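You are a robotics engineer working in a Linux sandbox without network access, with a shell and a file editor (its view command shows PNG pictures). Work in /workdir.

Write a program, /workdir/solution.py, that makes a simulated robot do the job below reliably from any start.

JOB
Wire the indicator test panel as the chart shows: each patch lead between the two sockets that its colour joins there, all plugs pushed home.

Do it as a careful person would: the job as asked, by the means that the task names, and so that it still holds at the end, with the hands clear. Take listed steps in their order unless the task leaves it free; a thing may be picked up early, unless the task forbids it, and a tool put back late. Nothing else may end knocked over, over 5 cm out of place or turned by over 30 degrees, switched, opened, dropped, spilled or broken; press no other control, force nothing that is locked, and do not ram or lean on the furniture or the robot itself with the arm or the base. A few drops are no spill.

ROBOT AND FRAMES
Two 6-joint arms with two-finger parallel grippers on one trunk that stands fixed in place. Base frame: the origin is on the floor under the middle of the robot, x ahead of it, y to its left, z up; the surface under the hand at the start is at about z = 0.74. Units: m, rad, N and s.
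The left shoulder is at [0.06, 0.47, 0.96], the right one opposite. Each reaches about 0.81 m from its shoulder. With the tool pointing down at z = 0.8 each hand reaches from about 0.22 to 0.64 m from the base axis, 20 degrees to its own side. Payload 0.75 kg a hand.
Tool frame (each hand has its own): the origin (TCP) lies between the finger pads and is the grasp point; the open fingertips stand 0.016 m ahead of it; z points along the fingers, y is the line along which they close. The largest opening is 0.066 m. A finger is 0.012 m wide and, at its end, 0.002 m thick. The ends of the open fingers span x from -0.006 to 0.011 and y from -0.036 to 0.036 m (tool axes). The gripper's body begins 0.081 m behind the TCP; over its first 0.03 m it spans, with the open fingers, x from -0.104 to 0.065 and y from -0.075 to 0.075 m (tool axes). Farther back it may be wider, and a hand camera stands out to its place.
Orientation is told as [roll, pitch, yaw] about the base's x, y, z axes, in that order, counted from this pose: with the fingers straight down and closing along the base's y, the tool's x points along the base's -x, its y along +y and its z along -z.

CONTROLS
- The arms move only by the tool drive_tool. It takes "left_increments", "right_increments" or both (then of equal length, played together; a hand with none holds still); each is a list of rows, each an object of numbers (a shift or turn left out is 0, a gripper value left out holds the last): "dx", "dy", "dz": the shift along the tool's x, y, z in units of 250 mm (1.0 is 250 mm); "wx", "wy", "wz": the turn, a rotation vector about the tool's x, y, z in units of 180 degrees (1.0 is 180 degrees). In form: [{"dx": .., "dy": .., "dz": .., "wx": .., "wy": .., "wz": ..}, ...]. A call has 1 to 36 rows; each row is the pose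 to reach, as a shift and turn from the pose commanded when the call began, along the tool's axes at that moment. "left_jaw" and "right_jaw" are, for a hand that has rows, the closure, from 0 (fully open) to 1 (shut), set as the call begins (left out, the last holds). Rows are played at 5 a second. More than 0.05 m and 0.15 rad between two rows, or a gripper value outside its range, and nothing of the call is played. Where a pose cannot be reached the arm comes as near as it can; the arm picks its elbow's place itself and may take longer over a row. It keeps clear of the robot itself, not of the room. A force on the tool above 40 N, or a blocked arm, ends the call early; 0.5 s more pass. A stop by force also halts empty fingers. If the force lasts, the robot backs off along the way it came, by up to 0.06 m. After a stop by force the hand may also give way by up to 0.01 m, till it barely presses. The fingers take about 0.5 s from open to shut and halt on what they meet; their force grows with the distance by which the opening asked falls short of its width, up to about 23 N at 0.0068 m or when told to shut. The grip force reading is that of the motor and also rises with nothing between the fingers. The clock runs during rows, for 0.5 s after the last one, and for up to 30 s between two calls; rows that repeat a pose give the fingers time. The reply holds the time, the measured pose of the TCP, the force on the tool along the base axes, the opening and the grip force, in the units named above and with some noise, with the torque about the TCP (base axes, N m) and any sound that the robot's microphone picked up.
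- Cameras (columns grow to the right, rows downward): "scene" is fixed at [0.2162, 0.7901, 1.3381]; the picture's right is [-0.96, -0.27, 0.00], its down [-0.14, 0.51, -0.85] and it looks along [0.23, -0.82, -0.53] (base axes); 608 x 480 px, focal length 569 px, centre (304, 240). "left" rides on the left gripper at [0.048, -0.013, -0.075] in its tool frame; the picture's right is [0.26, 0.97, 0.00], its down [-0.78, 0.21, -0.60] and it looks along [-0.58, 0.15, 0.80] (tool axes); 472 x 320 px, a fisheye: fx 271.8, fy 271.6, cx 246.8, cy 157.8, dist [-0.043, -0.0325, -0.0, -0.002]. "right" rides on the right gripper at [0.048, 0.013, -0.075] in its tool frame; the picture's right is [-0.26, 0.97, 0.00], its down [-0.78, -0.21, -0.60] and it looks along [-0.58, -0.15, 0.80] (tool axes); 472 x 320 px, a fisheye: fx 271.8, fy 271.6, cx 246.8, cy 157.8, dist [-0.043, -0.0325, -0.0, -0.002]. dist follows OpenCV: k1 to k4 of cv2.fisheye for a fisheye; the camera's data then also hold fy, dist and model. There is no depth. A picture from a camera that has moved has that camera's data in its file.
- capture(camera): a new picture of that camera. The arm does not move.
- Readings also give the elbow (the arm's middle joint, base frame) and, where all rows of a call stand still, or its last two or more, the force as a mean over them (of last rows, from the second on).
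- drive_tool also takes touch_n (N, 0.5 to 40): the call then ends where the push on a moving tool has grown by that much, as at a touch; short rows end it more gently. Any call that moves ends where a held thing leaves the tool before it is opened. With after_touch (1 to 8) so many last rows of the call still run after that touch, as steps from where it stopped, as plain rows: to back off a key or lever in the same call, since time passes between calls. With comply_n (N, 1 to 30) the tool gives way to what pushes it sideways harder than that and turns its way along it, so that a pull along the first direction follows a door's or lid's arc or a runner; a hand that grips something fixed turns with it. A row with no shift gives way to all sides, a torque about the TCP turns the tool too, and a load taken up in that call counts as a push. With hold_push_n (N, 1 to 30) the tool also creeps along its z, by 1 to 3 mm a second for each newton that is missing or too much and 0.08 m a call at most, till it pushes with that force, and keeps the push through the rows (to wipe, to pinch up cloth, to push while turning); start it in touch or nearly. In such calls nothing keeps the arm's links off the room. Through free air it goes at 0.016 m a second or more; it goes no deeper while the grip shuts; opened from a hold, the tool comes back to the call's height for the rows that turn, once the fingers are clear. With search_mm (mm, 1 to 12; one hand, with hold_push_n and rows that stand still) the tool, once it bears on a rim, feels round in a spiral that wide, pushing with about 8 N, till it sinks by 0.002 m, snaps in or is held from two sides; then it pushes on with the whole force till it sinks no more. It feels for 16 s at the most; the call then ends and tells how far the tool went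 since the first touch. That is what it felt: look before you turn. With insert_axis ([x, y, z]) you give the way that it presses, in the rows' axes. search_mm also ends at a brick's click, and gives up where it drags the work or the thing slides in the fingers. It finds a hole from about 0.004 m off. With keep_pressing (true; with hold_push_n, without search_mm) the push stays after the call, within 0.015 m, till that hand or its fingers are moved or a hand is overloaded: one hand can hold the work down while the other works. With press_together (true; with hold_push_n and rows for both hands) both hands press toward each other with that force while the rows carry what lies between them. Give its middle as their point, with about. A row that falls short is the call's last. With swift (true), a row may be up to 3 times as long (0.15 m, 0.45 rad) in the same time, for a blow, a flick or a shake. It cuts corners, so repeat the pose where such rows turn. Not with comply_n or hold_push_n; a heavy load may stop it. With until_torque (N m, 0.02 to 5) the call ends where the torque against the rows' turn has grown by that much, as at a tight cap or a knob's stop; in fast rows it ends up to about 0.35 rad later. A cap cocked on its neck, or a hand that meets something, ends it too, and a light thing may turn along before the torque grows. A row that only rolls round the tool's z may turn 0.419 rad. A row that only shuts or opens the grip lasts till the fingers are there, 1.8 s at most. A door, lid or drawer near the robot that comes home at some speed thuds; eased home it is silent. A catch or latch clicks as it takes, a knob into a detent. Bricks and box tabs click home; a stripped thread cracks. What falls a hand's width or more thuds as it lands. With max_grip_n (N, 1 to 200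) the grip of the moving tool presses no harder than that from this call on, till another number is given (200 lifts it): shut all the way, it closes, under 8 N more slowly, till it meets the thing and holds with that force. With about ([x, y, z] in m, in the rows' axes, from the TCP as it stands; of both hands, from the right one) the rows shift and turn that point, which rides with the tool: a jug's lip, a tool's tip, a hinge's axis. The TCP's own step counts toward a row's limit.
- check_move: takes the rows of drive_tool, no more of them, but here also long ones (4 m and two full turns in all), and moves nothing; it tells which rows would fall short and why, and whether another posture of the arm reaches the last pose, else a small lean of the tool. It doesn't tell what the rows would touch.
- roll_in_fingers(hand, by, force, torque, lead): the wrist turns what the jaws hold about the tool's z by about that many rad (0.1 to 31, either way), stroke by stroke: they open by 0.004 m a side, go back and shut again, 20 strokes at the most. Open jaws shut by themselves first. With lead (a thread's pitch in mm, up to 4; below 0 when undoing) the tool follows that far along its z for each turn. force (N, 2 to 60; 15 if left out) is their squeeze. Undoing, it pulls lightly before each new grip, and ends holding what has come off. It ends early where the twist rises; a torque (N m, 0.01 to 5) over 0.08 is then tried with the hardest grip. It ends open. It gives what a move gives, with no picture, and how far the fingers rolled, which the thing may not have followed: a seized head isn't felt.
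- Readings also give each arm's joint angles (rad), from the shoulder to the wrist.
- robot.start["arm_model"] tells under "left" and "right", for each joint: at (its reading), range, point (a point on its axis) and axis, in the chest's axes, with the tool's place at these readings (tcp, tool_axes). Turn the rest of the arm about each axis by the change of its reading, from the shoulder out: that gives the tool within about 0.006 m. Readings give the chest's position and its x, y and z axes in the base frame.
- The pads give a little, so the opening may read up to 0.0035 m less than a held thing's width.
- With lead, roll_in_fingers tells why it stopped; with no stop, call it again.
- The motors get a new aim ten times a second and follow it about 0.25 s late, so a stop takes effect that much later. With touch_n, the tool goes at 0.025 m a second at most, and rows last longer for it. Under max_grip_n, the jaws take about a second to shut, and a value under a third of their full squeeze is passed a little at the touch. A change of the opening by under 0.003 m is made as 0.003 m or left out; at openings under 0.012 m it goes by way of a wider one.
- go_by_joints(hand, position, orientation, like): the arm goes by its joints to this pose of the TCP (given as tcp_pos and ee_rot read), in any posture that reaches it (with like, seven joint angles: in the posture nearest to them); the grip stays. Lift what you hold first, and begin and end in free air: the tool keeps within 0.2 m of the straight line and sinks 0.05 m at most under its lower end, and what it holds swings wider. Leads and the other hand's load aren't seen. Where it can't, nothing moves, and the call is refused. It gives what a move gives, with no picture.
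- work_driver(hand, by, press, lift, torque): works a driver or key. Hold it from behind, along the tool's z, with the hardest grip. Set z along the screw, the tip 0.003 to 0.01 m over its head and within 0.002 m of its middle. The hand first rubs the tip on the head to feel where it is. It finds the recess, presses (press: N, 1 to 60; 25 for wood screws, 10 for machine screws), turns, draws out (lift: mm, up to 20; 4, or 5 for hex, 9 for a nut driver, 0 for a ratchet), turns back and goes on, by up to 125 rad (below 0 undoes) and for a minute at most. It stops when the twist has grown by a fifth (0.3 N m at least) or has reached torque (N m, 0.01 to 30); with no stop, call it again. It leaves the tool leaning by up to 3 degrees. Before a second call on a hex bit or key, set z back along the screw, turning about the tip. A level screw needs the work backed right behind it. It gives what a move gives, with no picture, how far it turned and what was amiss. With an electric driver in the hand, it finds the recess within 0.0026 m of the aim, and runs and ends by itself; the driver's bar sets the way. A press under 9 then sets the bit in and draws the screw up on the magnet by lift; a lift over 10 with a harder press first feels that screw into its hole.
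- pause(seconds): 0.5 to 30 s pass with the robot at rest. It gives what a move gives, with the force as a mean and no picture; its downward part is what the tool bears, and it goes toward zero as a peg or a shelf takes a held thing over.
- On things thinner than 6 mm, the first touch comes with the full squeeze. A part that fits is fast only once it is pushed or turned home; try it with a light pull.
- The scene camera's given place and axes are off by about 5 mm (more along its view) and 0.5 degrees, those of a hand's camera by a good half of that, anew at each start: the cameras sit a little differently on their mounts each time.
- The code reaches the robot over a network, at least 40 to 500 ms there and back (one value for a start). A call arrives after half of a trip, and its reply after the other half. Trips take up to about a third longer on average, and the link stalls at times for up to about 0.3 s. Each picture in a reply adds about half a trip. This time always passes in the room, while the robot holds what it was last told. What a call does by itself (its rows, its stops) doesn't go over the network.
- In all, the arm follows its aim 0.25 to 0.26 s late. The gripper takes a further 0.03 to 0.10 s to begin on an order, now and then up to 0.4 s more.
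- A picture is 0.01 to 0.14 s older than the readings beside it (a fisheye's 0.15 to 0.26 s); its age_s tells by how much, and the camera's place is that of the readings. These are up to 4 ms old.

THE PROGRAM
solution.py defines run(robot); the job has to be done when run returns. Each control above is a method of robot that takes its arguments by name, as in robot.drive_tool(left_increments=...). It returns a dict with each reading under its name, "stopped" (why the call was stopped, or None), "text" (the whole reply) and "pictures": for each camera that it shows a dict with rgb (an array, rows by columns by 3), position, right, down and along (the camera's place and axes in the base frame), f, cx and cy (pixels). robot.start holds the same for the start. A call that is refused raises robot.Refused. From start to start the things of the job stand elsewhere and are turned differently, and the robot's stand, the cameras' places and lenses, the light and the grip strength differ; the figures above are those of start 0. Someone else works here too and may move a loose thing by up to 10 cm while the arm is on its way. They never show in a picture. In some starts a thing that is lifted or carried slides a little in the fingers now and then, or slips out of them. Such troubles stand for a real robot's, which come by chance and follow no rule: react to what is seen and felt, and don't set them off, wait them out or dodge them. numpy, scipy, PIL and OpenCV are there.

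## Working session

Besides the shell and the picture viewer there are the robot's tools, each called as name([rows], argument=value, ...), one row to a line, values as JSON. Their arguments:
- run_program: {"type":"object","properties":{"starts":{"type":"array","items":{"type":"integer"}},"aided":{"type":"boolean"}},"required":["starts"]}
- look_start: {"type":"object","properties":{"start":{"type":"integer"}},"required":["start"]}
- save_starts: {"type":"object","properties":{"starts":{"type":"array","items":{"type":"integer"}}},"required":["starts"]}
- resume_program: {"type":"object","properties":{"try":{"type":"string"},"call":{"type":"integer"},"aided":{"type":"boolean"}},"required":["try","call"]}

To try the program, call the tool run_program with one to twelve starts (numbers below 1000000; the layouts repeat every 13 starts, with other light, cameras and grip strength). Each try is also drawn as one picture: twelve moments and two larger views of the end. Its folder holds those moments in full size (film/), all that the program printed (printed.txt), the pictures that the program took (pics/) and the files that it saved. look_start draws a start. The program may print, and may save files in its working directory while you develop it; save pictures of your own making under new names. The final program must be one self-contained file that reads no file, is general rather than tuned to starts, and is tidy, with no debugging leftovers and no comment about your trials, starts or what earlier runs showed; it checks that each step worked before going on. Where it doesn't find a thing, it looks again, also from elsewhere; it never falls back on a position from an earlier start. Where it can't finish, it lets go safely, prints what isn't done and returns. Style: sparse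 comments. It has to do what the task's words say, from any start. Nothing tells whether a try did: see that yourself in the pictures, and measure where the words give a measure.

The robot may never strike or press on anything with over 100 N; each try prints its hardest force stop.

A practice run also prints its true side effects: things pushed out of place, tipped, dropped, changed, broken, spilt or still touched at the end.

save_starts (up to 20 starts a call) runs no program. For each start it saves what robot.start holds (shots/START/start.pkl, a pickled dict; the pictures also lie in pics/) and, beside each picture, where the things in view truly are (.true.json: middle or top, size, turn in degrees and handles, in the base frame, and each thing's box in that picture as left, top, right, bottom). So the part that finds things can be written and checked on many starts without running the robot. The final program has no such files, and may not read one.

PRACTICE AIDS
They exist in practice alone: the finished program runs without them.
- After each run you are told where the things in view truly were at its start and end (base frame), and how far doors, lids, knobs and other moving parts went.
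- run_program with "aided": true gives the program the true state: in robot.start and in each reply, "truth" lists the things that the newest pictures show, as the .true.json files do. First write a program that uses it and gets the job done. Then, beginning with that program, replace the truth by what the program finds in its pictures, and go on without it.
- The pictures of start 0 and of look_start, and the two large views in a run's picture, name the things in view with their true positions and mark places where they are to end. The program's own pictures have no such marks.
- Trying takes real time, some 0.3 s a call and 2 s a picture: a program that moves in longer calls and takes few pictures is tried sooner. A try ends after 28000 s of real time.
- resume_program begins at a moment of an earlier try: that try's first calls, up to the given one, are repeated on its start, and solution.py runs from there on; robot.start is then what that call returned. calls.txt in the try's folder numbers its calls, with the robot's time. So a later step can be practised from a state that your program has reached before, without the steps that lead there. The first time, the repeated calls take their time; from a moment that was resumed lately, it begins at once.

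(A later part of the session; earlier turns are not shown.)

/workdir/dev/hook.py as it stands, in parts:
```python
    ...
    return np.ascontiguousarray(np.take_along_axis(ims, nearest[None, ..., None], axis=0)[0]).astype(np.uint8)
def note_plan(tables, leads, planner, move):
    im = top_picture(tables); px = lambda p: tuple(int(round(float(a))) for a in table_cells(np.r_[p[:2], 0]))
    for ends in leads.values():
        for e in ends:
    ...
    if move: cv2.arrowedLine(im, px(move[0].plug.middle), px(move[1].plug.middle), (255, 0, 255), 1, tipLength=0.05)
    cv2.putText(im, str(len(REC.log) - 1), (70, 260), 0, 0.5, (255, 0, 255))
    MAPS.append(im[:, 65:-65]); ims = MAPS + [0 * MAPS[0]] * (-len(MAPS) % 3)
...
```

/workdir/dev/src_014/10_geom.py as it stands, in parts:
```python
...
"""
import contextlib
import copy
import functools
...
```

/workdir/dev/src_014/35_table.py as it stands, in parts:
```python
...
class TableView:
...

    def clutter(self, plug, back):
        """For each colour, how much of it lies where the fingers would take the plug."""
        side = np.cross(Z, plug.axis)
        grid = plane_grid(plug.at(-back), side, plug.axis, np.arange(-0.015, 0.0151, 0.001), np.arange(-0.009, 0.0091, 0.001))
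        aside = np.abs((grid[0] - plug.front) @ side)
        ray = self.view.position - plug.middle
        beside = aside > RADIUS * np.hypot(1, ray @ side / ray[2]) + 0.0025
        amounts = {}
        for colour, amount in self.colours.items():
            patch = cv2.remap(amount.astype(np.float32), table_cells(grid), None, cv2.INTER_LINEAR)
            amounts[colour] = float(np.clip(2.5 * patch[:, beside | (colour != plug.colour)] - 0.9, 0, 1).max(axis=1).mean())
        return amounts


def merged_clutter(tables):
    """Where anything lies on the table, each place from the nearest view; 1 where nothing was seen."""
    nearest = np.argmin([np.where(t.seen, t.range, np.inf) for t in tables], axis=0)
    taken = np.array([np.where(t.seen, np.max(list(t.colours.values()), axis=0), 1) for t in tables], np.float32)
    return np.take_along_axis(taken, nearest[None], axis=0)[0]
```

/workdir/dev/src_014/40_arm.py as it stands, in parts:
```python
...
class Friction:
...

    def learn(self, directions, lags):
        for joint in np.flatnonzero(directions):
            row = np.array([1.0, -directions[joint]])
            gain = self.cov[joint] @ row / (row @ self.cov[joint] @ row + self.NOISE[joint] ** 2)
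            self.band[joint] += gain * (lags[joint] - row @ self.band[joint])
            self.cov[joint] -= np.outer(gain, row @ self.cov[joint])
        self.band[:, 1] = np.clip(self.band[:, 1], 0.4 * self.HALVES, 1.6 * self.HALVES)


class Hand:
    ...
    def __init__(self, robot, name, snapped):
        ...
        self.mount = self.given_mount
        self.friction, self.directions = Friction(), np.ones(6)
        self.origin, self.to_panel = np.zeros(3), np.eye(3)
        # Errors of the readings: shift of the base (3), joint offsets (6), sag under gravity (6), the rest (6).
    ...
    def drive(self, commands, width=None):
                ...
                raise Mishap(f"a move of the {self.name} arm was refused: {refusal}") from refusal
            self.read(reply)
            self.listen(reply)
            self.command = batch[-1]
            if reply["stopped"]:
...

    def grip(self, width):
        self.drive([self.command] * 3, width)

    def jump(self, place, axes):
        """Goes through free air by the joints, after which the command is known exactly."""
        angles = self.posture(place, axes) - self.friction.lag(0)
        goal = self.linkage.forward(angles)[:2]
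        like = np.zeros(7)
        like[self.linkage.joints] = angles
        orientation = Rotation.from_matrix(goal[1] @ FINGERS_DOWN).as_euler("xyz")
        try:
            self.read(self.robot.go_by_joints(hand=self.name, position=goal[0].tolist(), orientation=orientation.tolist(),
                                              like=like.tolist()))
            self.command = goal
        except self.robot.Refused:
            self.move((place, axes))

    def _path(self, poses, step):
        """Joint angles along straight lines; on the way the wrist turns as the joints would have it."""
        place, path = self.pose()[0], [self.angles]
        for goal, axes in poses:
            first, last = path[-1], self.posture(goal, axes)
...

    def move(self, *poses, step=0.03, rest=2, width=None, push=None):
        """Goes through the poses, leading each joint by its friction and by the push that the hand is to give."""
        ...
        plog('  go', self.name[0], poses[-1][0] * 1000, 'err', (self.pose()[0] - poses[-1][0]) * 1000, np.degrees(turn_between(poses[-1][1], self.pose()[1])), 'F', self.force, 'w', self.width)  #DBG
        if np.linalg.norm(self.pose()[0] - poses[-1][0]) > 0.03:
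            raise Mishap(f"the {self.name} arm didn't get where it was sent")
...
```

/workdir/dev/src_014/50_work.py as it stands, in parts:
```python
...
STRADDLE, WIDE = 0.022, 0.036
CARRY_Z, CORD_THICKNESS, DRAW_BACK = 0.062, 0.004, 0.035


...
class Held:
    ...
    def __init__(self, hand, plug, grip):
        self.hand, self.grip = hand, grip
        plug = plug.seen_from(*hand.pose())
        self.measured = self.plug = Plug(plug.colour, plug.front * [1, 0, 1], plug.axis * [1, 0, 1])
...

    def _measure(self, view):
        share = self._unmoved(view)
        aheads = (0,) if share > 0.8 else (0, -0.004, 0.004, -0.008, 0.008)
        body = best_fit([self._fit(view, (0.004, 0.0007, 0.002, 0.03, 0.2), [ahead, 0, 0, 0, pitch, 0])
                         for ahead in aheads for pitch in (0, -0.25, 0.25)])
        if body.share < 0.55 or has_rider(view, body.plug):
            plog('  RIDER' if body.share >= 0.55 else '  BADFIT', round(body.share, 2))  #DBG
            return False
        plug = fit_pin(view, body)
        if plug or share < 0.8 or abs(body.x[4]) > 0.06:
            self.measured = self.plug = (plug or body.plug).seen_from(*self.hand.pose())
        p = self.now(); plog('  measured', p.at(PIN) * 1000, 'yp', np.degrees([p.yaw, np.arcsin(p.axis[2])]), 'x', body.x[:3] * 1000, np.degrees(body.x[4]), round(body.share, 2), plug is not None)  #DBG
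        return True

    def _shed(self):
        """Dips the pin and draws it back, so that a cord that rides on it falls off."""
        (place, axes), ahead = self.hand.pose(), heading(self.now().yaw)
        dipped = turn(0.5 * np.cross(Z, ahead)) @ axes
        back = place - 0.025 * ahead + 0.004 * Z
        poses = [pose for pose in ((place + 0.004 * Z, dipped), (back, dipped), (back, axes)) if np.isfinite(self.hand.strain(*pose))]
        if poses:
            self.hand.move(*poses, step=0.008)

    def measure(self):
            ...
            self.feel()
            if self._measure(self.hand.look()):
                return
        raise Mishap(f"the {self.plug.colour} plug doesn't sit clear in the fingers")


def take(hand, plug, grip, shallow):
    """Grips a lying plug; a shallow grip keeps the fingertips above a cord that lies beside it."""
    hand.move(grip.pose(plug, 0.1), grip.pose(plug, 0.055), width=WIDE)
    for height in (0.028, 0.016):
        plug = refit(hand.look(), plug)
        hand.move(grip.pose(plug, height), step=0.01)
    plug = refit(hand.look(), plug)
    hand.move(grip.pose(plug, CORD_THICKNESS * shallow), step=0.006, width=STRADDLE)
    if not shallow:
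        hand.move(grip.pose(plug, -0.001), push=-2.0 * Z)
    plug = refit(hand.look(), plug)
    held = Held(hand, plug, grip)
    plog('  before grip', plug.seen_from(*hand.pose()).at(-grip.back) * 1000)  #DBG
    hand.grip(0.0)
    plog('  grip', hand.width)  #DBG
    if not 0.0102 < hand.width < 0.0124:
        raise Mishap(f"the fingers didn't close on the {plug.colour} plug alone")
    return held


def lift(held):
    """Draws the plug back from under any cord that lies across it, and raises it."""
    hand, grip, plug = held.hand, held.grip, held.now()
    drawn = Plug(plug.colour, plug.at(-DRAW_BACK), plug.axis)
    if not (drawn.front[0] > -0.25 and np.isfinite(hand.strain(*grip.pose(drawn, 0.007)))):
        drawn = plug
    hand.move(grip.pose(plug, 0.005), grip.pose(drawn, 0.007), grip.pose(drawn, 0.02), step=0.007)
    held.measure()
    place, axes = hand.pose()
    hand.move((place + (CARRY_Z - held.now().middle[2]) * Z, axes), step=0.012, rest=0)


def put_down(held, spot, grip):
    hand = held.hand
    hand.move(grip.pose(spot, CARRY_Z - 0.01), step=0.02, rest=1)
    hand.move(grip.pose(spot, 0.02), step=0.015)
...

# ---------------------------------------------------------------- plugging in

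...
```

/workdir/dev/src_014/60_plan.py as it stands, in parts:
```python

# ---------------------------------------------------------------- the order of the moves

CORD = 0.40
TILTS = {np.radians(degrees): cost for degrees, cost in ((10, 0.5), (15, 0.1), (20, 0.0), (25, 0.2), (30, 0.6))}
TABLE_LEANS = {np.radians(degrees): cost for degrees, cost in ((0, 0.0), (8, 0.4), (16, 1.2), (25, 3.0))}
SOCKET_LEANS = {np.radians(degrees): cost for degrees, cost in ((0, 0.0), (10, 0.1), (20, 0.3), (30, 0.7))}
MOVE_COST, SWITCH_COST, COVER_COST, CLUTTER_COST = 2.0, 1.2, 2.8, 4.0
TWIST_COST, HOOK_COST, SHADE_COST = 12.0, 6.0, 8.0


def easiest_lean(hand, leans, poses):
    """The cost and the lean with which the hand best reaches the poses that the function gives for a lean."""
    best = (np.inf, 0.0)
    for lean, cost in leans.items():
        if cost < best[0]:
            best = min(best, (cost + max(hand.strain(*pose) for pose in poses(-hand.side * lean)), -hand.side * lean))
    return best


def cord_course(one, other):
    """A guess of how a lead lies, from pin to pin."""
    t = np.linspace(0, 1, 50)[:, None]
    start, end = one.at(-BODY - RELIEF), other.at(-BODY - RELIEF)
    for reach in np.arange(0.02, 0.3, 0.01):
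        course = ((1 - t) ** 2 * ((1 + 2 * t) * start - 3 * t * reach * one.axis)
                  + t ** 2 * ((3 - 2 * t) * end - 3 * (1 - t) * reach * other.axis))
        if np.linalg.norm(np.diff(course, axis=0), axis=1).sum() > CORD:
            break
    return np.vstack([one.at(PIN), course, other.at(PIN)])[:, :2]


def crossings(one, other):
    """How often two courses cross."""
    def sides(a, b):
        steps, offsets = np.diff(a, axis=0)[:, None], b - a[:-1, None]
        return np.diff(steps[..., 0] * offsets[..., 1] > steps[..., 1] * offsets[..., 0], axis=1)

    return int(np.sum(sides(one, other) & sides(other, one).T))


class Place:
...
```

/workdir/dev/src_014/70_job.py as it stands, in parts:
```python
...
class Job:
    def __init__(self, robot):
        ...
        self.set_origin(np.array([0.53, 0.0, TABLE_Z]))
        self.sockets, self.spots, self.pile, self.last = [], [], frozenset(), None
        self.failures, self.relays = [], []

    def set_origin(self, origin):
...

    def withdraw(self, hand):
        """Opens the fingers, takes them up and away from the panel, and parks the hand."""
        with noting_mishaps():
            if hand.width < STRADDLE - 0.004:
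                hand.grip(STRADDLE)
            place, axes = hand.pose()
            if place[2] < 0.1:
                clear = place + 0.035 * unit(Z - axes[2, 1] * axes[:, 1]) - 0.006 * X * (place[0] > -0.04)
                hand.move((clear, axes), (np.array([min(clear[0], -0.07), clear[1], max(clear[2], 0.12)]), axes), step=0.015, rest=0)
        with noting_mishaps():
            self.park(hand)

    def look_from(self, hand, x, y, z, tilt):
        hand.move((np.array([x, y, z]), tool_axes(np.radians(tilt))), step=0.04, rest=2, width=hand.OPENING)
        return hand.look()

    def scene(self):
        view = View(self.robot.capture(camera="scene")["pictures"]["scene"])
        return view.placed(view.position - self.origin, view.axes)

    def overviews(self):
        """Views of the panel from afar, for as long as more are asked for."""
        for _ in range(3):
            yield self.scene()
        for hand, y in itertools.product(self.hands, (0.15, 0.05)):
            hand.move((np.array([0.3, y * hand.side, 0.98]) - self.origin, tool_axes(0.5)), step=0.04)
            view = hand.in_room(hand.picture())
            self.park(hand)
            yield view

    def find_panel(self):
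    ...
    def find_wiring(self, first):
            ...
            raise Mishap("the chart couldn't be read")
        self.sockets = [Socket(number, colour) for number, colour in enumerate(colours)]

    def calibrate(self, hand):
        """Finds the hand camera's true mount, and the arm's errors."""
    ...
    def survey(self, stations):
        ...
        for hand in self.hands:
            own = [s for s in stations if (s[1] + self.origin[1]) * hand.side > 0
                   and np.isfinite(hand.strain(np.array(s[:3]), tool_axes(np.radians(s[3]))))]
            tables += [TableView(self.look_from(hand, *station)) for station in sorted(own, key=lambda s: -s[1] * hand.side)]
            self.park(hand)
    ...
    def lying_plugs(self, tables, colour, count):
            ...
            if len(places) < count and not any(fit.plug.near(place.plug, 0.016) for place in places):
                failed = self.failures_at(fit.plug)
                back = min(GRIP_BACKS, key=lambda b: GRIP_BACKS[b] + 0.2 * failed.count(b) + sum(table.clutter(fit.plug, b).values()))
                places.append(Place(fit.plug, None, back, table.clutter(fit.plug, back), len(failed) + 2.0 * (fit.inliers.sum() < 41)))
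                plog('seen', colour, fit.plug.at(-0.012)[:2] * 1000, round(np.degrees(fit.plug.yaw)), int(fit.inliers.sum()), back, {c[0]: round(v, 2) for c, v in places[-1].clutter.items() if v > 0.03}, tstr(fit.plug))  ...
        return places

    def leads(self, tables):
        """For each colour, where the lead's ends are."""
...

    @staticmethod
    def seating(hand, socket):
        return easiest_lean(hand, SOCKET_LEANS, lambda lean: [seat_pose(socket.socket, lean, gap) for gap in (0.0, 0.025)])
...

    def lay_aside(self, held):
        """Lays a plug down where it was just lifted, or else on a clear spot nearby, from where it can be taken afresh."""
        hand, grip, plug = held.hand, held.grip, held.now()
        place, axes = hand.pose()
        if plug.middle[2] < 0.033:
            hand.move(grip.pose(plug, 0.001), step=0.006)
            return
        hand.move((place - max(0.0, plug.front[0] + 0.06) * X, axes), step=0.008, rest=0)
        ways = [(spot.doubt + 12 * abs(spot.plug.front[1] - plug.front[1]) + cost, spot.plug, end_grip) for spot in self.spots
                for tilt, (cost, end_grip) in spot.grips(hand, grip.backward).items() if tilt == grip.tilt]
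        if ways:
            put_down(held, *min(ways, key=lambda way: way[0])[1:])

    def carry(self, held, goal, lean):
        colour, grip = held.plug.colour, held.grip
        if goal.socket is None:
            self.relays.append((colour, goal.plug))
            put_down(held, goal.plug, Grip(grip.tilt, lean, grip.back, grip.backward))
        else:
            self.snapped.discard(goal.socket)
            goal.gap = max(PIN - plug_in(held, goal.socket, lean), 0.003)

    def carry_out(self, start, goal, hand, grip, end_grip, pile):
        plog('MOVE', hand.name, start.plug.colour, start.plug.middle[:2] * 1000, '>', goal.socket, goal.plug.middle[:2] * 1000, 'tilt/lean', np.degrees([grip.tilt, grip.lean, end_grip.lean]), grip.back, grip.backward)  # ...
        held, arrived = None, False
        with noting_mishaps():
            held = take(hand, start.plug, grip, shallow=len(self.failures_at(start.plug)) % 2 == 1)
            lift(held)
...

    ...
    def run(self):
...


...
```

View /workdir/view/m.png

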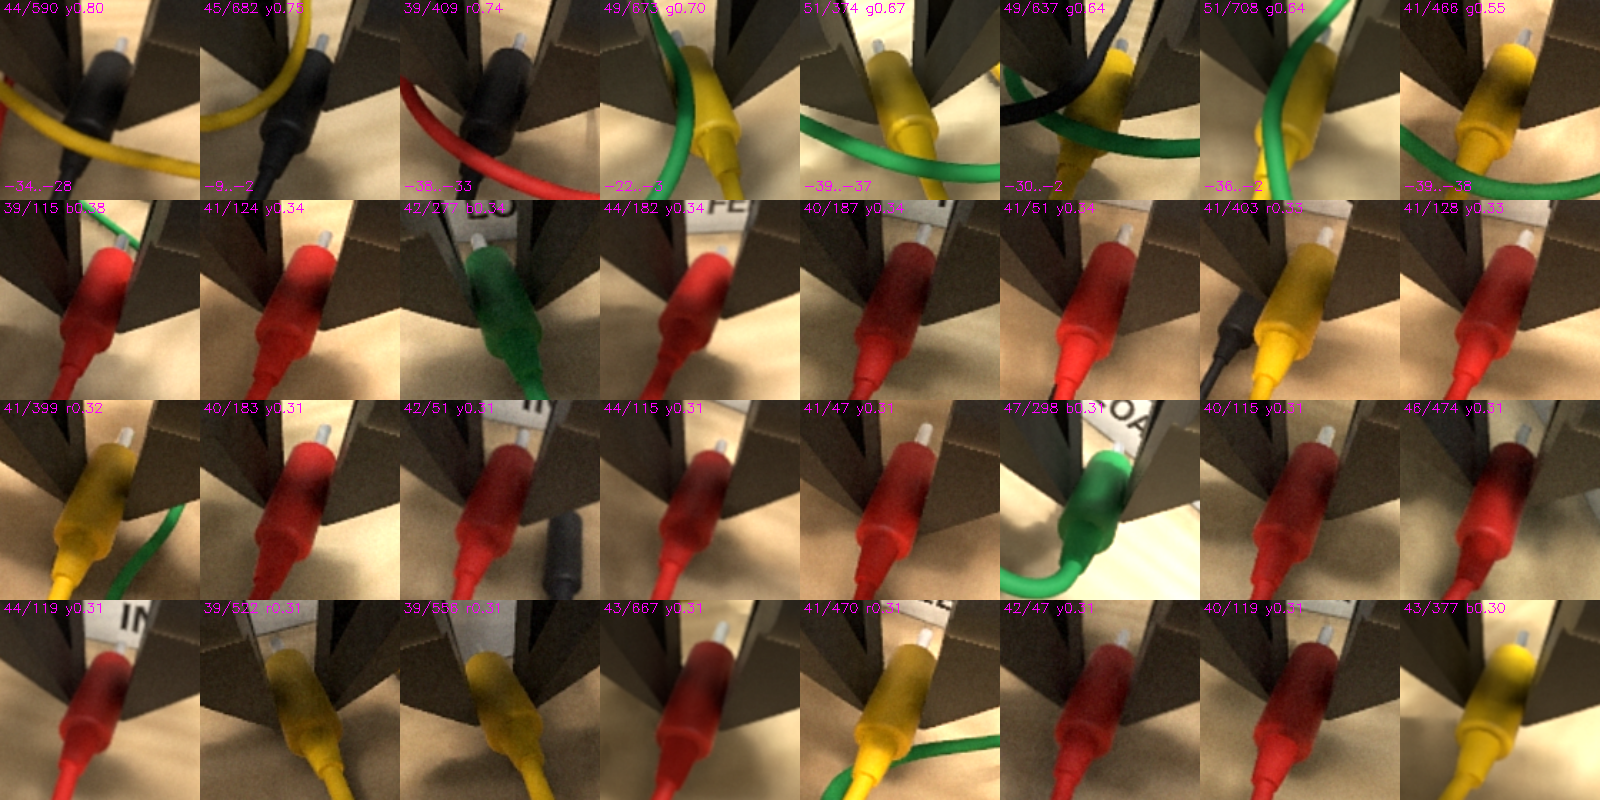

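```bash
cd /workdir; cat > /tmp/e.py <<'E'
exec(open('/workdir/dev/ed.py').read())
sub('10_geom.py','import contextlib\n','import collections\nimport contextlib\n')
f='40_arm.py'
between(f,'    def learn(self','        self.band[:, 1] = np.clip','''    def learn(self, directions, lags):
        """Lags far from the expected ones count for little, as the arm may have been held back."""
        for joint in np.flatnonzero(directions):
            row = np.array([1.0, -directions[joint]])
            surprise = lags[joint] - row @ self.band[joint]
            gain = self.cov[joint] @ row / max(row @ self.cov[joint] @ row + self.NOISE[joint] ** 2, (surprise / 3) ** 2)
            self.band[joint] += gain * surprise
            self.cov[joint] -= np.outer(gain, row @ self.cov[joint])
''')
sub(f,'        self.friction, self.directions = Friction(), np.ones(6)\n','        self.friction, self.directions, self.was_stopped = Friction(), np.ones(6), False\n')
between(f,'            self.read(reply)\n            self.listen(reply)\n','    def grip(self','''            self._follow(reply, batch[-1])

    def _follow(self, reply, command):
        self.read(reply)
        self.listen(reply)
        self.command = command
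        if reply["stopped"]:
            self.command = self.linkage.forward(self.angles - self.friction.lag(0))[:2]
            self.friction.loosen(0.01)
            self.was_stopped = True
            raise Mishap(f"the {self.name} arm {reply['stopped'].split(';')[0]}")

''')
between(f,'    def jump(self','    def _path(','''    def jump(self, place, axes):
        """Goes through free air by the joints, after which the command is known exactly."""
        friction = Friction() if self.was_stopped else self.friction
        angles = self.posture(place, axes) - friction.lag(0)
        goal = self.linkage.forward(angles)[:2]
        like = np.zeros(7)
        like[self.linkage.joints] = angles
        orientation = Rotation.from_matrix(goal[1] @ FINGERS_DOWN).as_euler("xyz")
        try:
            reply = self.robot.go_by_joints(hand=self.name, position=goal[0].tolist(), orientation=orientation.tolist(),
                                            like=like.tolist())
        except self.robot.Refused:
            self.move((place, axes))
        else:
            self.friction, self.was_stopped = friction, False
            self._follow(reply, goal)

''')
sub(f,'width=None, push=None):','width=None, push=None, slack=0.03):')
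sub(f,'poses[-1][0]) > 0.03:','poses[-1][0]) > slack:')

f='50_work.py'
sub(f,'CARRY_Z, CORD_THICKNESS, DRAW_BACK = 0.062, 0.004, 0.035\n','CARRY_Z, CORD_THICKNESS, CORD_BACK = 0.062, 0.004, 0.046\nHELD_BACK = 0.012  # A hand that stays this far from its goal is held back by something.\n')
sub(f,'        self.hand, self.grip = hand, grip\n','        self.hand, self.grip, self.lay, self.ridden = hand, grip, plug, False\n')
between(f,'    def _measure(self','    def _shed(','''    def _measure(self, view):
        """Tells whether the plug shows clearly, with no cord on it between the fingers or before them."""
        share = self._unmoved(view)
        aheads = (0,) if share > 0.8 else (0, -0.004, 0.004, -0.008, 0.008)
        body = best_fit([self._fit(view, (0.004, 0.0007, 0.002, 0.03, 0.2), [ahead, 0, 0, 0, pitch, 0])
                         for ahead in aheads for pitch in (0, -0.25, 0.25)])
        place, axes = self.hand.pose()
        behind = (riders(view, body.plug) - place) @ axes[:, 0]
        self.ridden = np.any(behind > PAD[0])
        if len(behind): plog('  RIDER', behind.min() * 1000, behind.max() * 1000, round(body.share, 2))  #DBG
        if body.share < 0.55 or np.any(behind <= PAD[0]):
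            if not len(behind): plog('  BADFIT', round(body.share, 2))  #DBG
            return False
        plug = fit_pin(view, body)
        if plug or share < 0.8 or abs(body.x[4]) > 0.06:
            self.measured = self.plug = (plug or body.plug).seen_from(place, axes)
        p = self.now(); plog('  measured', p.at(PIN) * 1000, 'yp', np.degrees([p.yaw, np.arcsin(p.axis[2])]), 'x', body.x[:3] * 1000, np.degrees(body.x[4]), round(body.share, 2), plug is not None)  #DBG
        return True

''')
sub(f,'            self.hand.move(*poses, step=0.008)\n','            self.hand.move(*poses, step=0.008, slack=HELD_BACK)\n')
between(f,'            if self._measure(self.hand.look()):','# ---------------------------------------------------------------- plugging in','''            if self._measure(self.hand.look()):
                return
            if self.ridden:
                break
        raise Mishap(f"the {self.plug.colour} plug doesn't sit clear in the fingers")


def straddle(hand, plug, grip, shallow):
    """Lowers the open fingers round a lying plug; shallow keeps their tips above a cord that lies beside it."""
    hand.move(grip.pose(plug, 0.1), grip.pose(plug, 0.055), width=WIDE)
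    for height in (0.028, 0.016):
        plug = refit(hand.look(), plug)
        hand.move(grip.pose(plug, height), step=0.01, slack=HELD_BACK)
    plug = refit(hand.look(), plug)
    hand.move(grip.pose(plug, CORD_THICKNESS * shallow), step=0.006, width=STRADDLE, slack=HELD_BACK)
    if not shallow:
        hand.move(grip.pose(plug, -0.001), push=-2.0 * Z)
    return refit(hand.look(), plug)


def take(hand, plug, grip, shallow):
    held = Held(hand, straddle(hand, plug, grip, shallow), grip)
    plog('  before grip', held.lay.seen_from(*hand.pose()).at(-grip.back) * 1000)  #DBG
    hand.grip(0.0)
    plog('  grip', hand.width)  #DBG
    if not 0.0102 < hand.width < 0.0124:
        raise Mishap(f"the fingers didn't close on the {plug.colour} plug alone")
    return held


def tug(hand, plug, grip):
    """Draws a plug that can't be gripped where it lies over the table by its cord."""
    plug = straddle(hand, plug, grip, shallow=False)
    hand.grip(0.0)
    plog('  tug', hand.width)  #DBG
    place, axes = grip.pose(plug, 0.004)
    way = -X if place[0] > -0.15 else X
    for distance in (0.0, 0.02, 0.04, 0.06):
        hand.move((place + distance * way, axes), step=0.007, slack=HELD_BACK)


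def lift(held):
    plug = held.now()
    held.hand.move(held.grip.pose(plug, 0.005), held.grip.pose(plug, 0.02), step=0.007, slack=HELD_BACK)
    held.measure()
    place, axes = held.hand.pose()
    held.hand.move((place + (CARRY_Z - held.now().middle[2]) * Z, axes), step=0.012, rest=0)


def put_down(held, spot, grip):
    hand = held.hand
    hand.move(grip.pose(spot, CARRY_Z - 0.01), step=0.02)
    hand.move(grip.pose(spot, 0.02), step=0.015)
    held.unmoved()
    hand.move(grip.pose(spot, 0.0), step=0.006)
    hand.grip(STRADDLE)


# ---------------------------------------------------------------- hoisting a lead

# A lead hangs straight down from a point this far behind the held plug's front, and reaches this far below it.
HOOK, HANG = 0.10, 0.42
TOPPLE, TABLE_EDGE = 0.028, -0.31


def nose_up(hand, point, lever, tilt=80):
    """The cost and the pose, about this many degrees from fingers down, that bring a point of the tool to a place."""
    offset = hand.origin + point - hand.linkage.points[1]
    best = (np.inf, None)
    for degrees in sorted(range(20, 91, 10), key=lambda d: abs(d - tilt)):
        cost = 0.02 * abs(degrees - tilt)
        if cost < best[0]:
            axes = tool_axes(np.radians(degrees), np.arctan2(offset[1], offset[0]) * (degrees - 20) / 75)
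            pose = (point - axes @ lever, axes)
            best = min(best, (cost + hand.strain(*pose), pose), key=lambda b: b[0])
    return best


def raised(held, point, behind, tilt=80):
    pose = nose_up(held.hand, point, held.plug.at(-behind), tilt)[1]
    if pose is None:
        raise Mishap(f"a place is out of the {held.hand.name} arm's reach")
    return pose


def touchdown(landing):
    """Where the pin of a hanging plug has to meet the table, for the plug to topple onto the landing place."""
    return landing.middle * [1, 1, 0] + TOPPLE * X


def rear_up(held):
    """Raises the plug toward the panel with its pin upward, so that a cord across its rear slides off."""
    hand, (x, y, _) = held.hand, held.now().middle
    hand.move(raised(held, np.array([min(x + 0.05, -0.075), y, 0.11]), BODY / 2), step=0.012, slack=HELD_BACK)
    held.feel()
    view = hand.picture()
    view.clear[finger_mask(view, hand.width)] = 0
    note_view(hand, hand.in_room(view), hand.pose())  #DBG
    if len(riders(view, held.plug, foremost=-0.002)):
        raise Mishap(f"a cord has caught on the {held.plug.colour} plug")


def hoist(held, landing):
    """Raises the plug till its lead hangs free of the others; in steps while a plugged lead could hold the hand back."""
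    hand, (x, y, _) = held.hand, held.now().middle
    for z in np.arange(0.125, 0.27, 0.015):
        hand.move(raised(held, np.array([x, y, z]), BODY / 2), step=0.008, rest=1, slack=HELD_BACK)
    over = touchdown(landing) + (HANG + 0.025) * Z
    tops = np.linspace([*held.now().at(-HOOK)[:2], HANG + 0.045], over, 5)
    top = next((top for top in tops if nose_up(hand, top, held.plug.at(-HOOK))[0] < 1), over)
    hand.move(raised(held, top, HOOK), step=0.015)
    held.feel()
    hand.move(raised(held, over, HOOK), step=0.01, rest=5)


def lay_out(held, landing, goal):
    """Lowers a hanging lead so that its free plug lies pin forward, and lays the cord in a bow toward the goal."""
    start = touchdown(landing)
    back, aside = -min(0.17, start[0] - TABLE_EDGE), goal.middle[1] - start[1]
    way = (((0, 0, HANG + 0.005), 80), ((0.6 * back, 0, HANG + 0.5 * back), 80), ((back, 0, HANG + 0.88 * back), 70),
           ((back - 0.02, 0.6 * aside, 0.16), 50), ((back, aside, 0.11), 30))
    held.hand.move(*[raised(held, start + offset, HOOK, tilt) for offset, tilt in way], step=0.011)
    held.feel()


''')

open('/workdir/src/60_plan.py','w').write('''

# ---------------------------------------------------------------- the order of the moves

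CORD = 0.40
TILTS = {np.radians(degrees): cost for degrees, cost in ((10, 0.5), (15, 0.1), (20, 0.0), (25, 0.2), (30, 0.6))}
TABLE_LEANS = {np.radians(degrees): cost for degrees, cost in ((0, 0.0), (8, 0.4), (16, 1.2), (25, 3.0))}
SOCKET_LEANS = {np.radians(degrees): cost for degrees, cost in ((0, 0.0), (10, 0.1), (20, 0.3), (30, 0.7))}
MOVE_COST, COVER_COST, CLUTTER_COST, SHADE_COST, LOOP_COST, TWIST_COST = 2.5, 2.8, 4.0, 6.0, 0.6, 0.6

# A move's cost includes the moves that follow it. With a landing place, the lead is hoisted and its other plug is laid there.
Move = collections.namedtuple("Move", "cost start goal hand grip end_grip landing", defaults=[None] * 6)


def cheapest(moves):
    return min(moves, key=lambda move: move.cost, default=Move(np.inf))


def dearer(move, cost, **changes):
    return move._replace(cost=move.cost + cost, **changes)


def easiest_lean(hand, leans, poses):
    """The cost and the lean with which the hand best reaches the poses that the function gives for a lean."""
    best = (np.inf, 0.0)
    for lean, cost in leans.items():
        if cost < best[0]:
            best = min(best, (cost + max(hand.strain(*pose) for pose in poses(-hand.side * lean)), -hand.side * lean))
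    return best


class Place:
    """Where a plug is or could be put: on the table or in a socket."""

    def __init__(self, plug, socket=None, back=0.013, clutter=None, doubt=0.0):
        self.plug, self.socket, self.back, self.clutter, self.doubt = plug, socket, back, clutter or {}, doubt
        self.y, self.known_grips = plug.middle[1], {}

    def grips(self, hand, backward=False):
        """For each tilt, the cost of the best grip here and that grip."""
        if (hand, backward) not in self.known_grips:
            grips = self.known_grips[hand, backward] = {}
            for tilt, tilt_cost in TILTS.items():
                cost, lean = easiest_lean(hand, TABLE_LEANS if self.socket is None else SOCKET_LEANS,
                                          lambda lean: self.poses(Grip(tilt, lean, self.back, backward)))
                if np.isfinite(cost):
                    grips[tilt] = (cost + tilt_cost / 2, Grip(tilt, lean, self.back, backward))
        return self.known_grips[hand, backward]

    def poses(self, grip):
        if self.socket is None:
            return [grip.pose(self.plug), grip.pose(self.plug, 0.06)]
        axes = tool_axes(grip.tilt, 0.0, grip.lean)
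        return [(self.plug.at(-grip.back - gap) - axes @ PAD, axes) for gap in (0.002, 0.05)]

    def taking(self, hands):
        return cheapest(Move(cost, self, None, hand, grip) for hand in hands for cost, grip in self.grips(hand).values())

    def shade(self, sockets):
        """How much plugs in these sockets are in the fingers' way here: 1 where they would be hit."""
        fingers = plane_grid(self.plug.at(-self.back), np.cross(Z, self.plug.axis), self.plug.axis,
                             np.linspace(-0.034, 0.034, 9), np.array([0.01, -0.02]))
        gaps = [np.hypot(np.minimum(fingers[..., 0] + BODY + RELIEF, 0), fingers[..., 1] - socket.y).min() - RADIUS for socket in sockets]
        return np.clip((0.022 - min(gaps, default=1)) / 0.018, 0, 1) ** 2


class Socket(Place):
    """A socket with what is known of the plug in it; gap is None while there is none."""

    def __init__(self, number, colour):
        super().__init__(Plug(colour, socket_place(number), X), number)
        self.gap, self.force, self.extra_presses = None, 8.0, 0


class Lead:
    """A lead with its two sockets and the places where its loose plugs were seen."""

    def __init__(self, colour, sockets):
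        self.colour, self.sockets, self.loose = colour, [s for s in sockets if s.plug.colour == colour], []
        self.relays = []
        t = np.linspace(0, 1, 50)[:, None]
        one, other = (socket.plug.at(-BODY - RELIEF) for socket in self.sockets)
        loops = (one + (other - one) * t ** 2 * (3 - 2 * t) - 4 * t * (1 - t) * depth * X for depth in np.arange(0.02, 0.3, 0.005))
        self.loop = next(loop for loop in loops if np.linalg.norm(np.diff(loop, axis=0), axis=1).sum() > CORD)[:, :2]

    @property
    def plugged(self):
        return [socket for socket in self.sockets if socket.gap is not None]

    def hinders(self, place, wired_by_then):
        """The cost of taking another lead's plug, with this one as it was seen, or as it will lie once it is wired."""
        sockets = self.sockets if wired_by_then else self.plugged
        cost = SHADE_COST * place.shade(sockets)
        if len(sockets) == 2 and self.sockets[0].y > place.y > self.sockets[1].y:
            cost += LOOP_COST
        if not wired_by_then:
            return cost + CLUTTER_COST * place.clutter.get(self.colour, 0.0)
        along = np.array([place.plug.at(ahead)[:2] for ahead in (0.005, -0.01, -0.025)])
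        return cost + COVER_COST * np.exp(-(np.linalg.norm(self.loop[:, None] - along, axis=2).min() / 0.022) ** 2)


def hindrance(place, leads, before=()):
    return place.doubt + sum(lead.hinders(place, lead in before) for lead in leads if lead.colour != place.plug.colour)


def best_order(leads, hands):
    """The leads with loose plugs, in the order in which they lie least in each other's way."""
    @functools.lru_cache(None)
    def cost(lead, before):
        return min(hindrance(place, leads, before) + min(place.taking(hands).cost, 2 * MOVE_COST) for place in lead.loose)

    return min(itertools.permutations(lead for lead in leads if lead.loose),
               key=lambda order: sum(cost(lead, frozenset(order[:index])) for index, lead in enumerate(order)))


class Route:
    """Seeks the moves that bring a lead's plugs into their sockets, by way of clear spots where one hand can't do it."""

    def __init__(self, lead, hands, spots):
        self.lead, self.hands, self.spots = lead, hands, spots
        for name in ("carry", "landing_cost", "last_plug", "first_plug"):
            setattr(self, name, functools.lru_cache(None)(getattr(self, name)))

    def carry(self, hand, start, goal, backward=False):
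        ends = goal.grips(hand, backward)
        again = sum(0.7 + 2 * goal.plug.near(spot, 0.03) for spot in self.lead.relays if goal.socket is None)
        return cheapest(Move(MOVE_COST + cost + ends[tilt][0] + goal.doubt + again + backward, start, goal, hand, grip, ends[tilt][1])
                        for tilt, (cost, grip) in start.grips(hand, backward).items() if tilt in ends)

    def relays(self, start):
        """Plain moves to a spot; a plug that points away from the panel may be gripped from its front and turned."""
        return [self.carry(hand, start, spot, backward) for hand in self.hands for spot in self.spots
                for backward in (False, True)[:1 + (abs(start.plug.yaw) > 1.2)] if spot is not start]

    def other(self, socket):
        return self.lead.sockets[socket is self.lead.sockets[0]]

    def last_plug(self, start, plugged, relays):
        moves = [self.carry(hand, start, self.other(plugged)) for hand in self.hands]
        if relays:
            moves += [dearer(move, self.last_plug(move.goal, plugged, relays - 1).cost) for move in self.relays(start)
                      if move.goal and np.linalg.norm(move.goal.plug.front - plugged.plug.front) < 0.8 * CORD]
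        return cheapest(moves)

    def landing_cost(self, hand, spot):
        lever = PAD - HOOK * tool_axes(np.radians(20)).T @ X
        return spot.doubt + nose_up(hand, touchdown(spot.plug) + (HANG + 0.025) * Z, lever)[0]

    def hoists(self, move, side, relays):
        """The move with each landing place; side tells on which side of the held plug the other one lay."""
        goal = move.goal
        for spot in self.spots:
            apart = spot.y - goal.y
            if goal.socket is None:
                width, rest = abs(apart), min(self.first_plug(place, 0, relays - 1).cost for place in (goal, spot))
            else:
                width, rest = apart * np.sign(self.other(goal).y - goal.y), self.last_plug(spot, goal, 1).cost
            bow = 4 * np.clip((0.085 - width) / 0.05, 0, 1.5) ** 2 + 25 * max(0.0, abs(apart) - 0.2) + TWIST_COST * (apart * side < 0)
            yield dearer(move, self.landing_cost(move.hand, spot) + bow + rest, landing=spot)

    def first_plug(self, start, side, relays):
        carries = [self.carry(hand, start, goal) for hand in self.hands for goal in self.lead.sockets + self.spots * (relays > 0)]
        moves = [hoisted for move in carries if move.goal for hoisted in self.hoists(move, side, relays)]
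        if relays:
            moves += [dearer(move, self.first_plug(move.goal, 0, relays - 1).cost) for move in self.relays(start)
                      if move.goal and move.grip.backward]
        return cheapest(moves)

    def next_move(self, start):
        if self.lead.plugged:
            return self.last_plug(start, self.lead.plugged[0], 2)
        return self.first_plug(start, np.sign(sum(place.y - start.y for place in self.lead.loose)), 2)
''')
E
python3 /tmp/e.py
```

```text
(no output)
```

```bash
cd /workdir; cat > /tmp/e.py <<'E'
exec(open('/workdir/dev/ed.py').read())
f='35_table.py'
between(f,'    def clutter(self',None,'''    def clutter(self, plug, back):
        """For each colour, how much of it lies where the fingers would take the plug, or close by."""
        side = np.cross(Z, plug.axis)
        aside, ahead = np.arange(-0.028, 0.0281, 0.001), np.arange(-0.025, 0.0151, 0.001)
        cells = table_cells(plane_grid(plug.at(-back), side, plug.axis, aside, ahead))
        ray = self.view.position - plug.middle
        beside = np.abs(aside) > RADIUS * np.hypot(1, ray @ side / ray[2]) + 0.0025
        amounts = {}
        for colour, amount in self.colours.items():
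            other = colour != plug.colour
            patch = np.clip(2.5 * cv2.remap(amount.astype(np.float32), cells, None, cv2.INTER_LINEAR) - 0.9, 0, 1) * (beside | other)
            at_fingers = patch[np.abs(ahead) < 0.0095][:, np.abs(aside) < 0.0155]
            amounts[colour] = float(at_fingers.max(axis=1).mean() + 0.3 * other * patch.max(axis=1).mean())
        return amounts


def merged_clutter(tables, but):
    """Where a lead other than that of one colour lies, each place from the nearest view; 1 where nothing was seen."""
    nearest = np.argmin([np.where(t.seen, t.range, np.inf) for t in tables], axis=0)
    taken = np.array([np.where(t.seen, np.max([t.colours[c] for c in COLOURS if c != but], axis=0), 1) for t in tables], np.float32)
    return np.take_along_axis(taken, nearest[None], axis=0)[0]
''')
f='70_job.py'
sub(f,'''        self.sockets, self.spots, self.pile, self.last = [], [], frozenset(), None
        self.failures, self.relays = [], []
''','''        self.sockets, self.leads, self.spots, self.failures, self.begun = [], [], [], [], None
''')
between(f,'    def withdraw(self','    def scene(self','''    def withdraw(self, hand):
        """Opens the fingers, takes them up out of any loop, and parks the hand."""
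        for attempt in range(3):
            with noting_mishaps():
                if hand.width < STRADDLE - 0.004:
                    hand.grip(STRADDLE)
                place, axes = hand.pose()
                if attempt:
                    hand.move(nose_up(hand, np.array([-0.08, place[1], 0.17]), np.zeros(3), 30)[1] or (place, axes), step=0.015)
                elif place[2] < 0.1:
                    clear = place + 0.035 * unit(Z - axes[2, 1] * axes[:, 1]) - 0.006 * X * (place[0] > -0.04)
                    hand.move((clear, axes), (np.array([min(clear[0], -0.07), clear[1], max(clear[2], 0.12)]), axes), step=0.015, rest=0)
                self.park(hand)
                return

    @staticmethod
    def lookout(hand, x, y, z, tilt):
        """The pose for a picture from this place; None if it is out of reach."""
        def pose(lean):
            return np.array([x, y, z]), tool_axes(np.radians(tilt), 0.0, lean)

        cost, lean = easiest_lean(hand, TABLE_LEANS, lambda lean: [pose(lean)])
        return pose(lean) if np.isfinite(cost) else None

    def look_from(self, hand, x, y, z, tilt):
        pose = self.lookout(hand, x, y, z, tilt) or (np.array([x, y, z]), tool_axes(np.radians(tilt)))
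        hand.move(pose, step=0.04, width=hand.OPENING)
        return hand.look()

''')
sub(f,'''for number, colour in enumerate(colours)]
''','''for number, colour in enumerate(colours)]
        self.leads = [Lead(colour, self.sockets) for colour in COLOURS]
''')
sub(f,'''            own = [s for s in stations if (s[1] + self.origin[1]) * hand.side > 0
                   and np.isfinite(hand.strain(np.array(s[:3]), tool_axes(np.radians(s[3]))))]
''','''            own = [s for s in stations if (s[1] + self.origin[1] > 0) == (hand.side > 0) and self.lookout(hand, *s)]
''')
between(f,'                failed = self.failures_at(fit.plug)\n',"                plog('seen'",'''                failed = self.failures_at(fit.plug)
                back = min(GRIP_BACKS, key=lambda b: GRIP_BACKS[b] + 0.2 * failed.count(b) + sum(table.clutter(fit.plug, b).values()))
                clutter = table.clutter(fit.plug, back)
                doubt = 1.5 * len(failed) + 2.0 * (fit.inliers.sum() < 41) + CLUTTER_COST * clutter[colour]
                places.append(Place(fit.plug, None, back, clutter, doubt))
''')
between(f,'    def leads(self, tables)','    @staticmethod\n    def seating','''    def find_loose_plugs(self, tables):
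        """Tells whether at least one was found of each lead that isn't wired yet."""
        unwired = [lead for lead in self.leads if len(lead.plugged) < 2]
        for lead in self.leads:
            lead.loose = self.lying_plugs(tables, lead.colour, 2 - len(lead.plugged)) if lead in unwired else []
        return all(lead.loose for lead in unwired)

    def free_spots(self, tables, colour):
        """The clearest place for a plug of this colour in each strip of the table."""
        taken = cv2.blur(cv2.dilate(np.clip(2 * merged_clutter(tables, colour) - 0.7, 0, 1), np.ones((37, 17))), (27, 21))
        grid = plane_grid(LYING_Z * Z, -Y, -X, np.arange(-0.27, 0.271, 0.005), np.arange(0.1, 0.191, 0.015)).reshape(-1, 3)
        x, y, _ = (grid + self.origin).T
        costs = CLUTTER_COST * cv2.remap(taken, table_cells(grid - 0.006 * X)[None], None, cv2.INTER_LINEAR)[0] + 6 * np.abs(x - 0.4)
        strips = np.round(np.sign(y) * np.abs(y / 0.03) ** 0.75)
        best = [np.where(strips == strip, costs, np.inf).argmin() for strip in np.unique(strips)]
        return [Place(Plug(colour, grid[index] + BODY / 2 * X, X), doubt=costs[index]) for index in best]

    def next_move(self, closely):
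        """The lead to work on and its next move, or None; a move with no goal is a tug at the cord."""
        tables = self.survey(SURVEY)
        if not self.find_loose_plugs(tables) or closely:
            tables += self.survey(CLOSE_SURVEY)
            self.find_loose_plugs(tables)
        plugged = [socket for lead in self.leads for socket in lead.plugged]
        for lead in sorted(best_order(self.leads, self.hands), key=lambda lead: not (lead.plugged or lead is self.begun)):
            self.spots = self.free_spots(tables, lead.colour)
            route = Route(lead, self.hands, self.spots)
            move = cheapest(dearer(route.next_move(place), hindrance(place, self.leads)) for place in lead.loose)
            start = move.start or min(lead.loose, key=lambda place: place.doubt)
            plog('PLAN', ''.join(l.colour[0] for l in best_order(self.leads, self.hands)), lead.colour, move.cost, [round(float(hindrance(p, self.leads)), 1) for p in lead.loose], ' '.join('%s%.1f' % ((s.plug.middle[:2] * 100).round().astype(int), s.doubt) for s in self.spots))  #DBG
            if not move.goal or start.shade(plugged) == 1 or len(self.failures_at(start.plug)) % 3 == 2:
                move = cheapest([Place(start.plug, back=CORD_BACK).taking(self.hands)] + [move] * (start.shade(plugged) < 1 and not move.goal))
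            if move.start:
                note_plan(tables, self.leads, self.spots, move)  #DBG
                return lead, move
        return None

''')
between(f,'    def lay_aside(self','    def undone(self','''    def lay_aside(self, held):
        """Lays a plug down where it was taken, or else on a clear spot nearby, from where it can be taken afresh."""
        hand, grip, plug = held.hand, held.grip, held.now()
        ways = sorted(((spot.doubt + 12 * abs(spot.y - plug.front[1]) + cost, spot.plug, end_grip) for spot in self.spots
                       for tilt, (cost, end_grip) in spot.grips(hand, grip.backward).items() if tilt == grip.tilt), key=lambda w: w[0])
        for _, spot, end_grip in [(0, held.lay, grip)] * (2 if held.lay else 0) + ways[:3]:
            with noting_mishaps():
                (place, axes), plug = hand.pose(), held.now()
                if plug.middle[2] < 0.033:
                    hand.move(grip.pose(plug, 0.001), step=0.006)
                else:
                    hand.move((place - max(0.0, plug.front[0] + 0.06) * X, axes), step=0.008, rest=0)
                    put_down(held, spot, end_grip)
                return

    def carry(self, lead, move, held):
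        goal, grip = move.goal, held.grip
        lift(held)
        if move.landing or held.ridden:
            rear_up(held)
        if move.landing:
            hoist(held, move.landing.plug)
            held.lay = None
            lay_out(held, move.landing.plug, goal.plug)
        if goal.socket is None:
            lead.relays.append(goal.plug)
            put_down(held, goal.plug, Grip(grip.tilt, move.end_grip.lean, grip.back, grip.backward))
        else:
            self.snapped.discard(goal.socket)
            goal.gap = max(PIN - plug_in(held, goal.socket, move.end_grip.lean), 0.003)

    def carry_out(self, lead, move):
        _, start, goal, hand, grip, _, _ = move
        plog('MOVE', hand.name, start.plug.colour, start.plug.middle[:2] * 1000, '>', goal and (goal.socket, goal.plug.middle[:2] * 1000), 'land', move.landing and move.landing.plug.middle[:2] * 1000, 'tilt/lean', np.degrees([grip.tilt, grip.lean, move.end_grip.lean if goal else 0]), grip.back, grip.backward)  #DBG
        held, self.begun = None, None
        with noting_mishaps():
            if goal:
                held = take(hand, start.plug, grip, shallow=len(self.failures_at(start.plug)) % 2 == 1)
                self.carry(lead, move, held)
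            else:
                tug(hand, start.plug, grip)
            self.begun = lead
            if goal in self.sockets:
                self.seat(hand, goal)
        if not self.begun:
            self.failures.append((start.plug, grip.back))
            if held and held.is_held():
                self.lay_aside(held)
        self.withdraw(hand)
        if held and goal in self.sockets and not self.is_home(goal):
            self.inspect([goal])

''')
between(f,'def run(robot)',None,'''def run(robot):
    job = Job(robot)
    try:
        job.run()
    except Mishap as mishap:
        for hand in job.hands:
            job.withdraw(hand)
        print(f"Not done: no lead is wired, since {mishap}.")
        return
    for socket in job.undone():
        state = "isn't in" if socket.gap is None else "isn't seen to be home in"
        print(f"Not done: the {socket.plug.colour} plug {state} {SOCKET_NAMES[socket.socket]}.")
    if not job.undone():
        print("All four leads are wired as the chart shows, and all plugs are home.")
''')
sub(f,"        note_plan(self.survey(SURVEY), {}, None, None)  #DBG\n","        with noting_mishaps(): note_plan(self.survey(SURVEY), [], [], None)  #DBG\n")
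sub(f,'''                move = cheapest([Place(start.plug, back=CORD_BACK).taking(self.hands)] + [move] * (start.shade(plugged) < 1 and not move.goal))
''','''                tugging = Place(start.plug, back=CORD_BACK).taking(self.hands)
                move = tugging if tugging.start or start.shade(plugged) == 1 else move
''')
s=open('/workdir/dev/hook.py').read()
a=s.index('    for ends in leads.values():'); b=s.index('    cv2.putText(im, str(len')
s=s[:a]+'''    for l in leads:
        for e in l.loose: cv2.circle(im, px(e.plug.at(PIN)), 2, (0, 0, 255), -1)
    for s in spots: cv2.circle(im, px(s.plug.middle), 2, (255, 255, 255), 1)
    if move: cv2.arrowedLine(im, px(move.start.plug.middle), px(move.goal.plug.middle if move.goal else move.start.plug.middle - 0.05 * X), (255, 0, 255), 1, tipLength=0.05)
    if move and move.landing: cv2.circle(im, px(move.landing.plug.middle), 7, (255, 0, 255), 1)
'''+s[b:]
s=s.replace('def note_plan(tables, leads, planner, move)','def note_plan(tables, leads, spots, move)')
open('/workdir/dev/hook.py','w').write(s)
E
python3 /tmp/e.py; cat > dev/s9.py <<'E'
exec(open('/workdir/dev/lib.py').read())
plog=lambda *a: print(*a[:5],end=' ') if a[0] in ('PLAN',) else None
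note_plan=lambda *a: None
for s,st,o,vds in pickle.load(open('dev/first.pkl','rb')):
    class R: start=st
    j=Job(R); j.set_origin(o); t0=time.time()
    j.sockets=[Socket(n,c) for n,c in enumerate('red yellow red black yellow green black green'.split())]; j.leads=[Lead(c,j.sockets) for c in COLOURS]
    tables=[]
    for d in vds:
        v=View.__new__(View); v.__dict__.update(d); tables.append(TableView(v))
    j.survey=lambda st: list(tables)
    lead,m=j.next_move(False); order=best_order(j.leads,j.hands)
    print(s,(j.origin*100)[:2],round(time.time()-t0,1),'s; hind',[round(float(min(hindrance(p,j.leads,order[:i]) for p in l.loose)),1) for i,l in enumerate(order)])
    for l in j.leads:
        r=Route(l,j.hands,j.free_spots(tables,l.colour)); m=cheapest(r.next_move(p) for p in l.loose)
        print('   ',l.colour[0],round(m.cost,1),m.hand.name[0],(m.start.plug.middle[:2]*100).round(),'>',m.goal.socket if m.goal.socket is not None else round(m.goal.y*100),'land',(m.landing.plug.middle[:2]*100).round(),round(float(m.landing.doubt),1),end='')
    print()
print([round(l.loop[:,0].min(),3) for l in j.leads])
E
python3 dev/s9.py
```

```text
PLAN rbyg red 5.431028043089531 [1.2, 0.0] 26 [55.5 11.3] 2.8 s; hind [0.0, 0.7, 0.2, 1.0]
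    r 5.4 l [-9.  4.] > 0 land [-16.  10.] 0.0    y 8.0 l [ -8. -17.] > 1 land [-14.  10.] 0.1    g 7.8 r [-14. -10.] > 5 land [-16. -25.] 0.0    b 9.3 l [-14.  19.] > 3 land [-19. -21.] 0.6
PLAN gybr green 6.238431727225857 [0.1, 0.0] 27 [55.2  5.6] 2.5 s; hind [0.0, 0.7, 0.0, 1.2]
    r 5.4 l [-12.   6.] > 0 land [-14.  10.] 0.0    y 9.3 r [-13. -18.] > -23 land [-17.  -7.] 0.1    g 6.1 r [-7. -8.] > 5 land [-14. -25.] 0.0    b 6.4 l [-5. 25.] > 3 land [-17.  -7.] 0.1
PLAN bryg black 6.583009735585266 [0.0, 0.0] 28 [54.9 10. ] 2.7 s; hind [0.0, 0.0, 0.0, 0.6]
    r 5.3 l [-13.   7.] > 0 land [-14.   5.] 0.0    y 9.1 r [ -5. -28.] > -27 land [-19. -11.] 0.3    g 7.6 r [ -9. -11.] > 7 land [-14. -16.] 0.0    b 6.6 l [-8. 26.] > 3 land [-19. -11.] 0.3
PLAN rygb red 5.339832513324278 [0.0, 0.0] 29 [54.8  6.2] 2.4 s; hind [0.0, 0.0, 0.0, 1.9]
    r 5.3 l [-11.   4.] > 0 land [-14.   9.] 0.0    y 10.5 r [-10. -25.] > 4 land [-17.   3.] 2.3    g 6.2 r [ -5. -14.] > 7 land [-14. -12.] 0.0    b 7.7 l [-8. 23.] > 3 land [-17. -11.] 1.2
PLAN ygbr yellow 7.661189251658083 [0.5, 0.0] 30 [54.9  9.7] 2.6 s; hind [0.0, 0.2, 0.0, 0.6]
    r 5.4 l [-11.  11.] > 0 land [-14.   8.] 0.0    y 7.7 l [-11. -14.] > 1 land [-19.   5.] 0.9    g 8.3 r [-12.  -6.] > 5 land [-14. -24.] 0.0    b 7.3 l [-10.  23.] > 3 land [-19.  -9.] 1.0
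PLAN rbyg red 7.9001228360942175 [0.7, 0.0] 31 [55.7 -4.8] 2.2 s; hind [0.0, 1.3, 0.0, 0.6]
    r 7.2 l [-7.  5.] > 0 land [-16.  10.] 0.0    y 7.2 r [ -5. -26.] > 4 land [-16.  10.] 0.0    g 5.3 r [ -8. -15.] > 7 land [-16. -12.] 0.0    b 10.3 l [-5. 20.] > 20 land [-16.   9.] 0.0
PLAN gybr green 6.7079442803366245 [0.0, 0.0] 32 [54.6  5.7] 2.5 s; hind [0.0, 1.1, 0.0, 0.6]
    r 5.3 l [-9. 10.] > 0 land [-14.   5.] 0.0    y 9.9 r [-12. -20.] > -25 land [-14. -11.] 0.0    g 6.7 r [-7. -8.] > 7 land [-17. -11.] 0.2    b 7.0 l [-8. 26.] > 3 land [-17. -11.] 0.2
PLAN gybr green 7.721573049263544 [0.0, 0.0] 33 [56.1  5.1] 2.8 s; hind [0.0, 0.7, 0.3, 0.7]
    r 5.4 l [-13.  10.] > 0 land [-16.  13.] 0.0    y 9.9 r [-13. -19.] > -8 land [-16. -16.] 0.1    g 7.7 r [-10.  -5.] > 7 land [-16. -11.] 0.0    b 6.7 l [-13.  23.] > 3 land [-16.  -8.] 0.0
PLAN gbry green 6.642986979340392 [0.0, 0.0] 34 [55.   5.7] 2.4 s; hind [0.0, 0.0, 0.0, 0.5]
    r 5.3 l [-12.   9.] > 0 land [-14.  10.] 0.0    y 11.5 r [-10. -28.] > -22 land [-17. -10.] 0.2    g 6.6 r [-11.  -8.] > 7 land [-14. -11.] 0.0    b 6.6 l [-14.  19.] > 3 land [-17. -10.] 0.2
PLAN bryg black 8.554779649834497 [0.0, 0.0] 35 [50.4 -5.2] 2.4 s; hind [0.0, 0.1, 0.0, 0.7]
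    r 6.0 l [-9.  7.] > 0 land [-11.  10.] 0.1    y 6.2 r [-11. -27.] > 4 land [-16.   9.] 0.4    g 5.4 r [ -7. -14.] > 7 land [-10.  -5.] 0.0    b 8.6 l [-10.  20.] > 3 land [-10.  -3.] 0.9
PLAN bryg black 7.514364560049497 [0.0, 0.0] 36 [55.1  5.3] 2.8 s; hind [0.0, 0.1, 0.0, 0.6]
    r 5.4 l [-11.   8.] > 0 land [-16.  10.] 0.1    y 9.3 l [-13. -16.] > 1 land [-16.  10.] 0.1    g 7.1 r [-8. -9.] > 7 land [-13. -11.] 0.2    b 7.5 l [-14.  21.] > 3 land [-16. -10.] 0.3
[np.float64(-0.215), np.float64(-0.185), np.float64(-0.215), np.float64(-0.185)]
```

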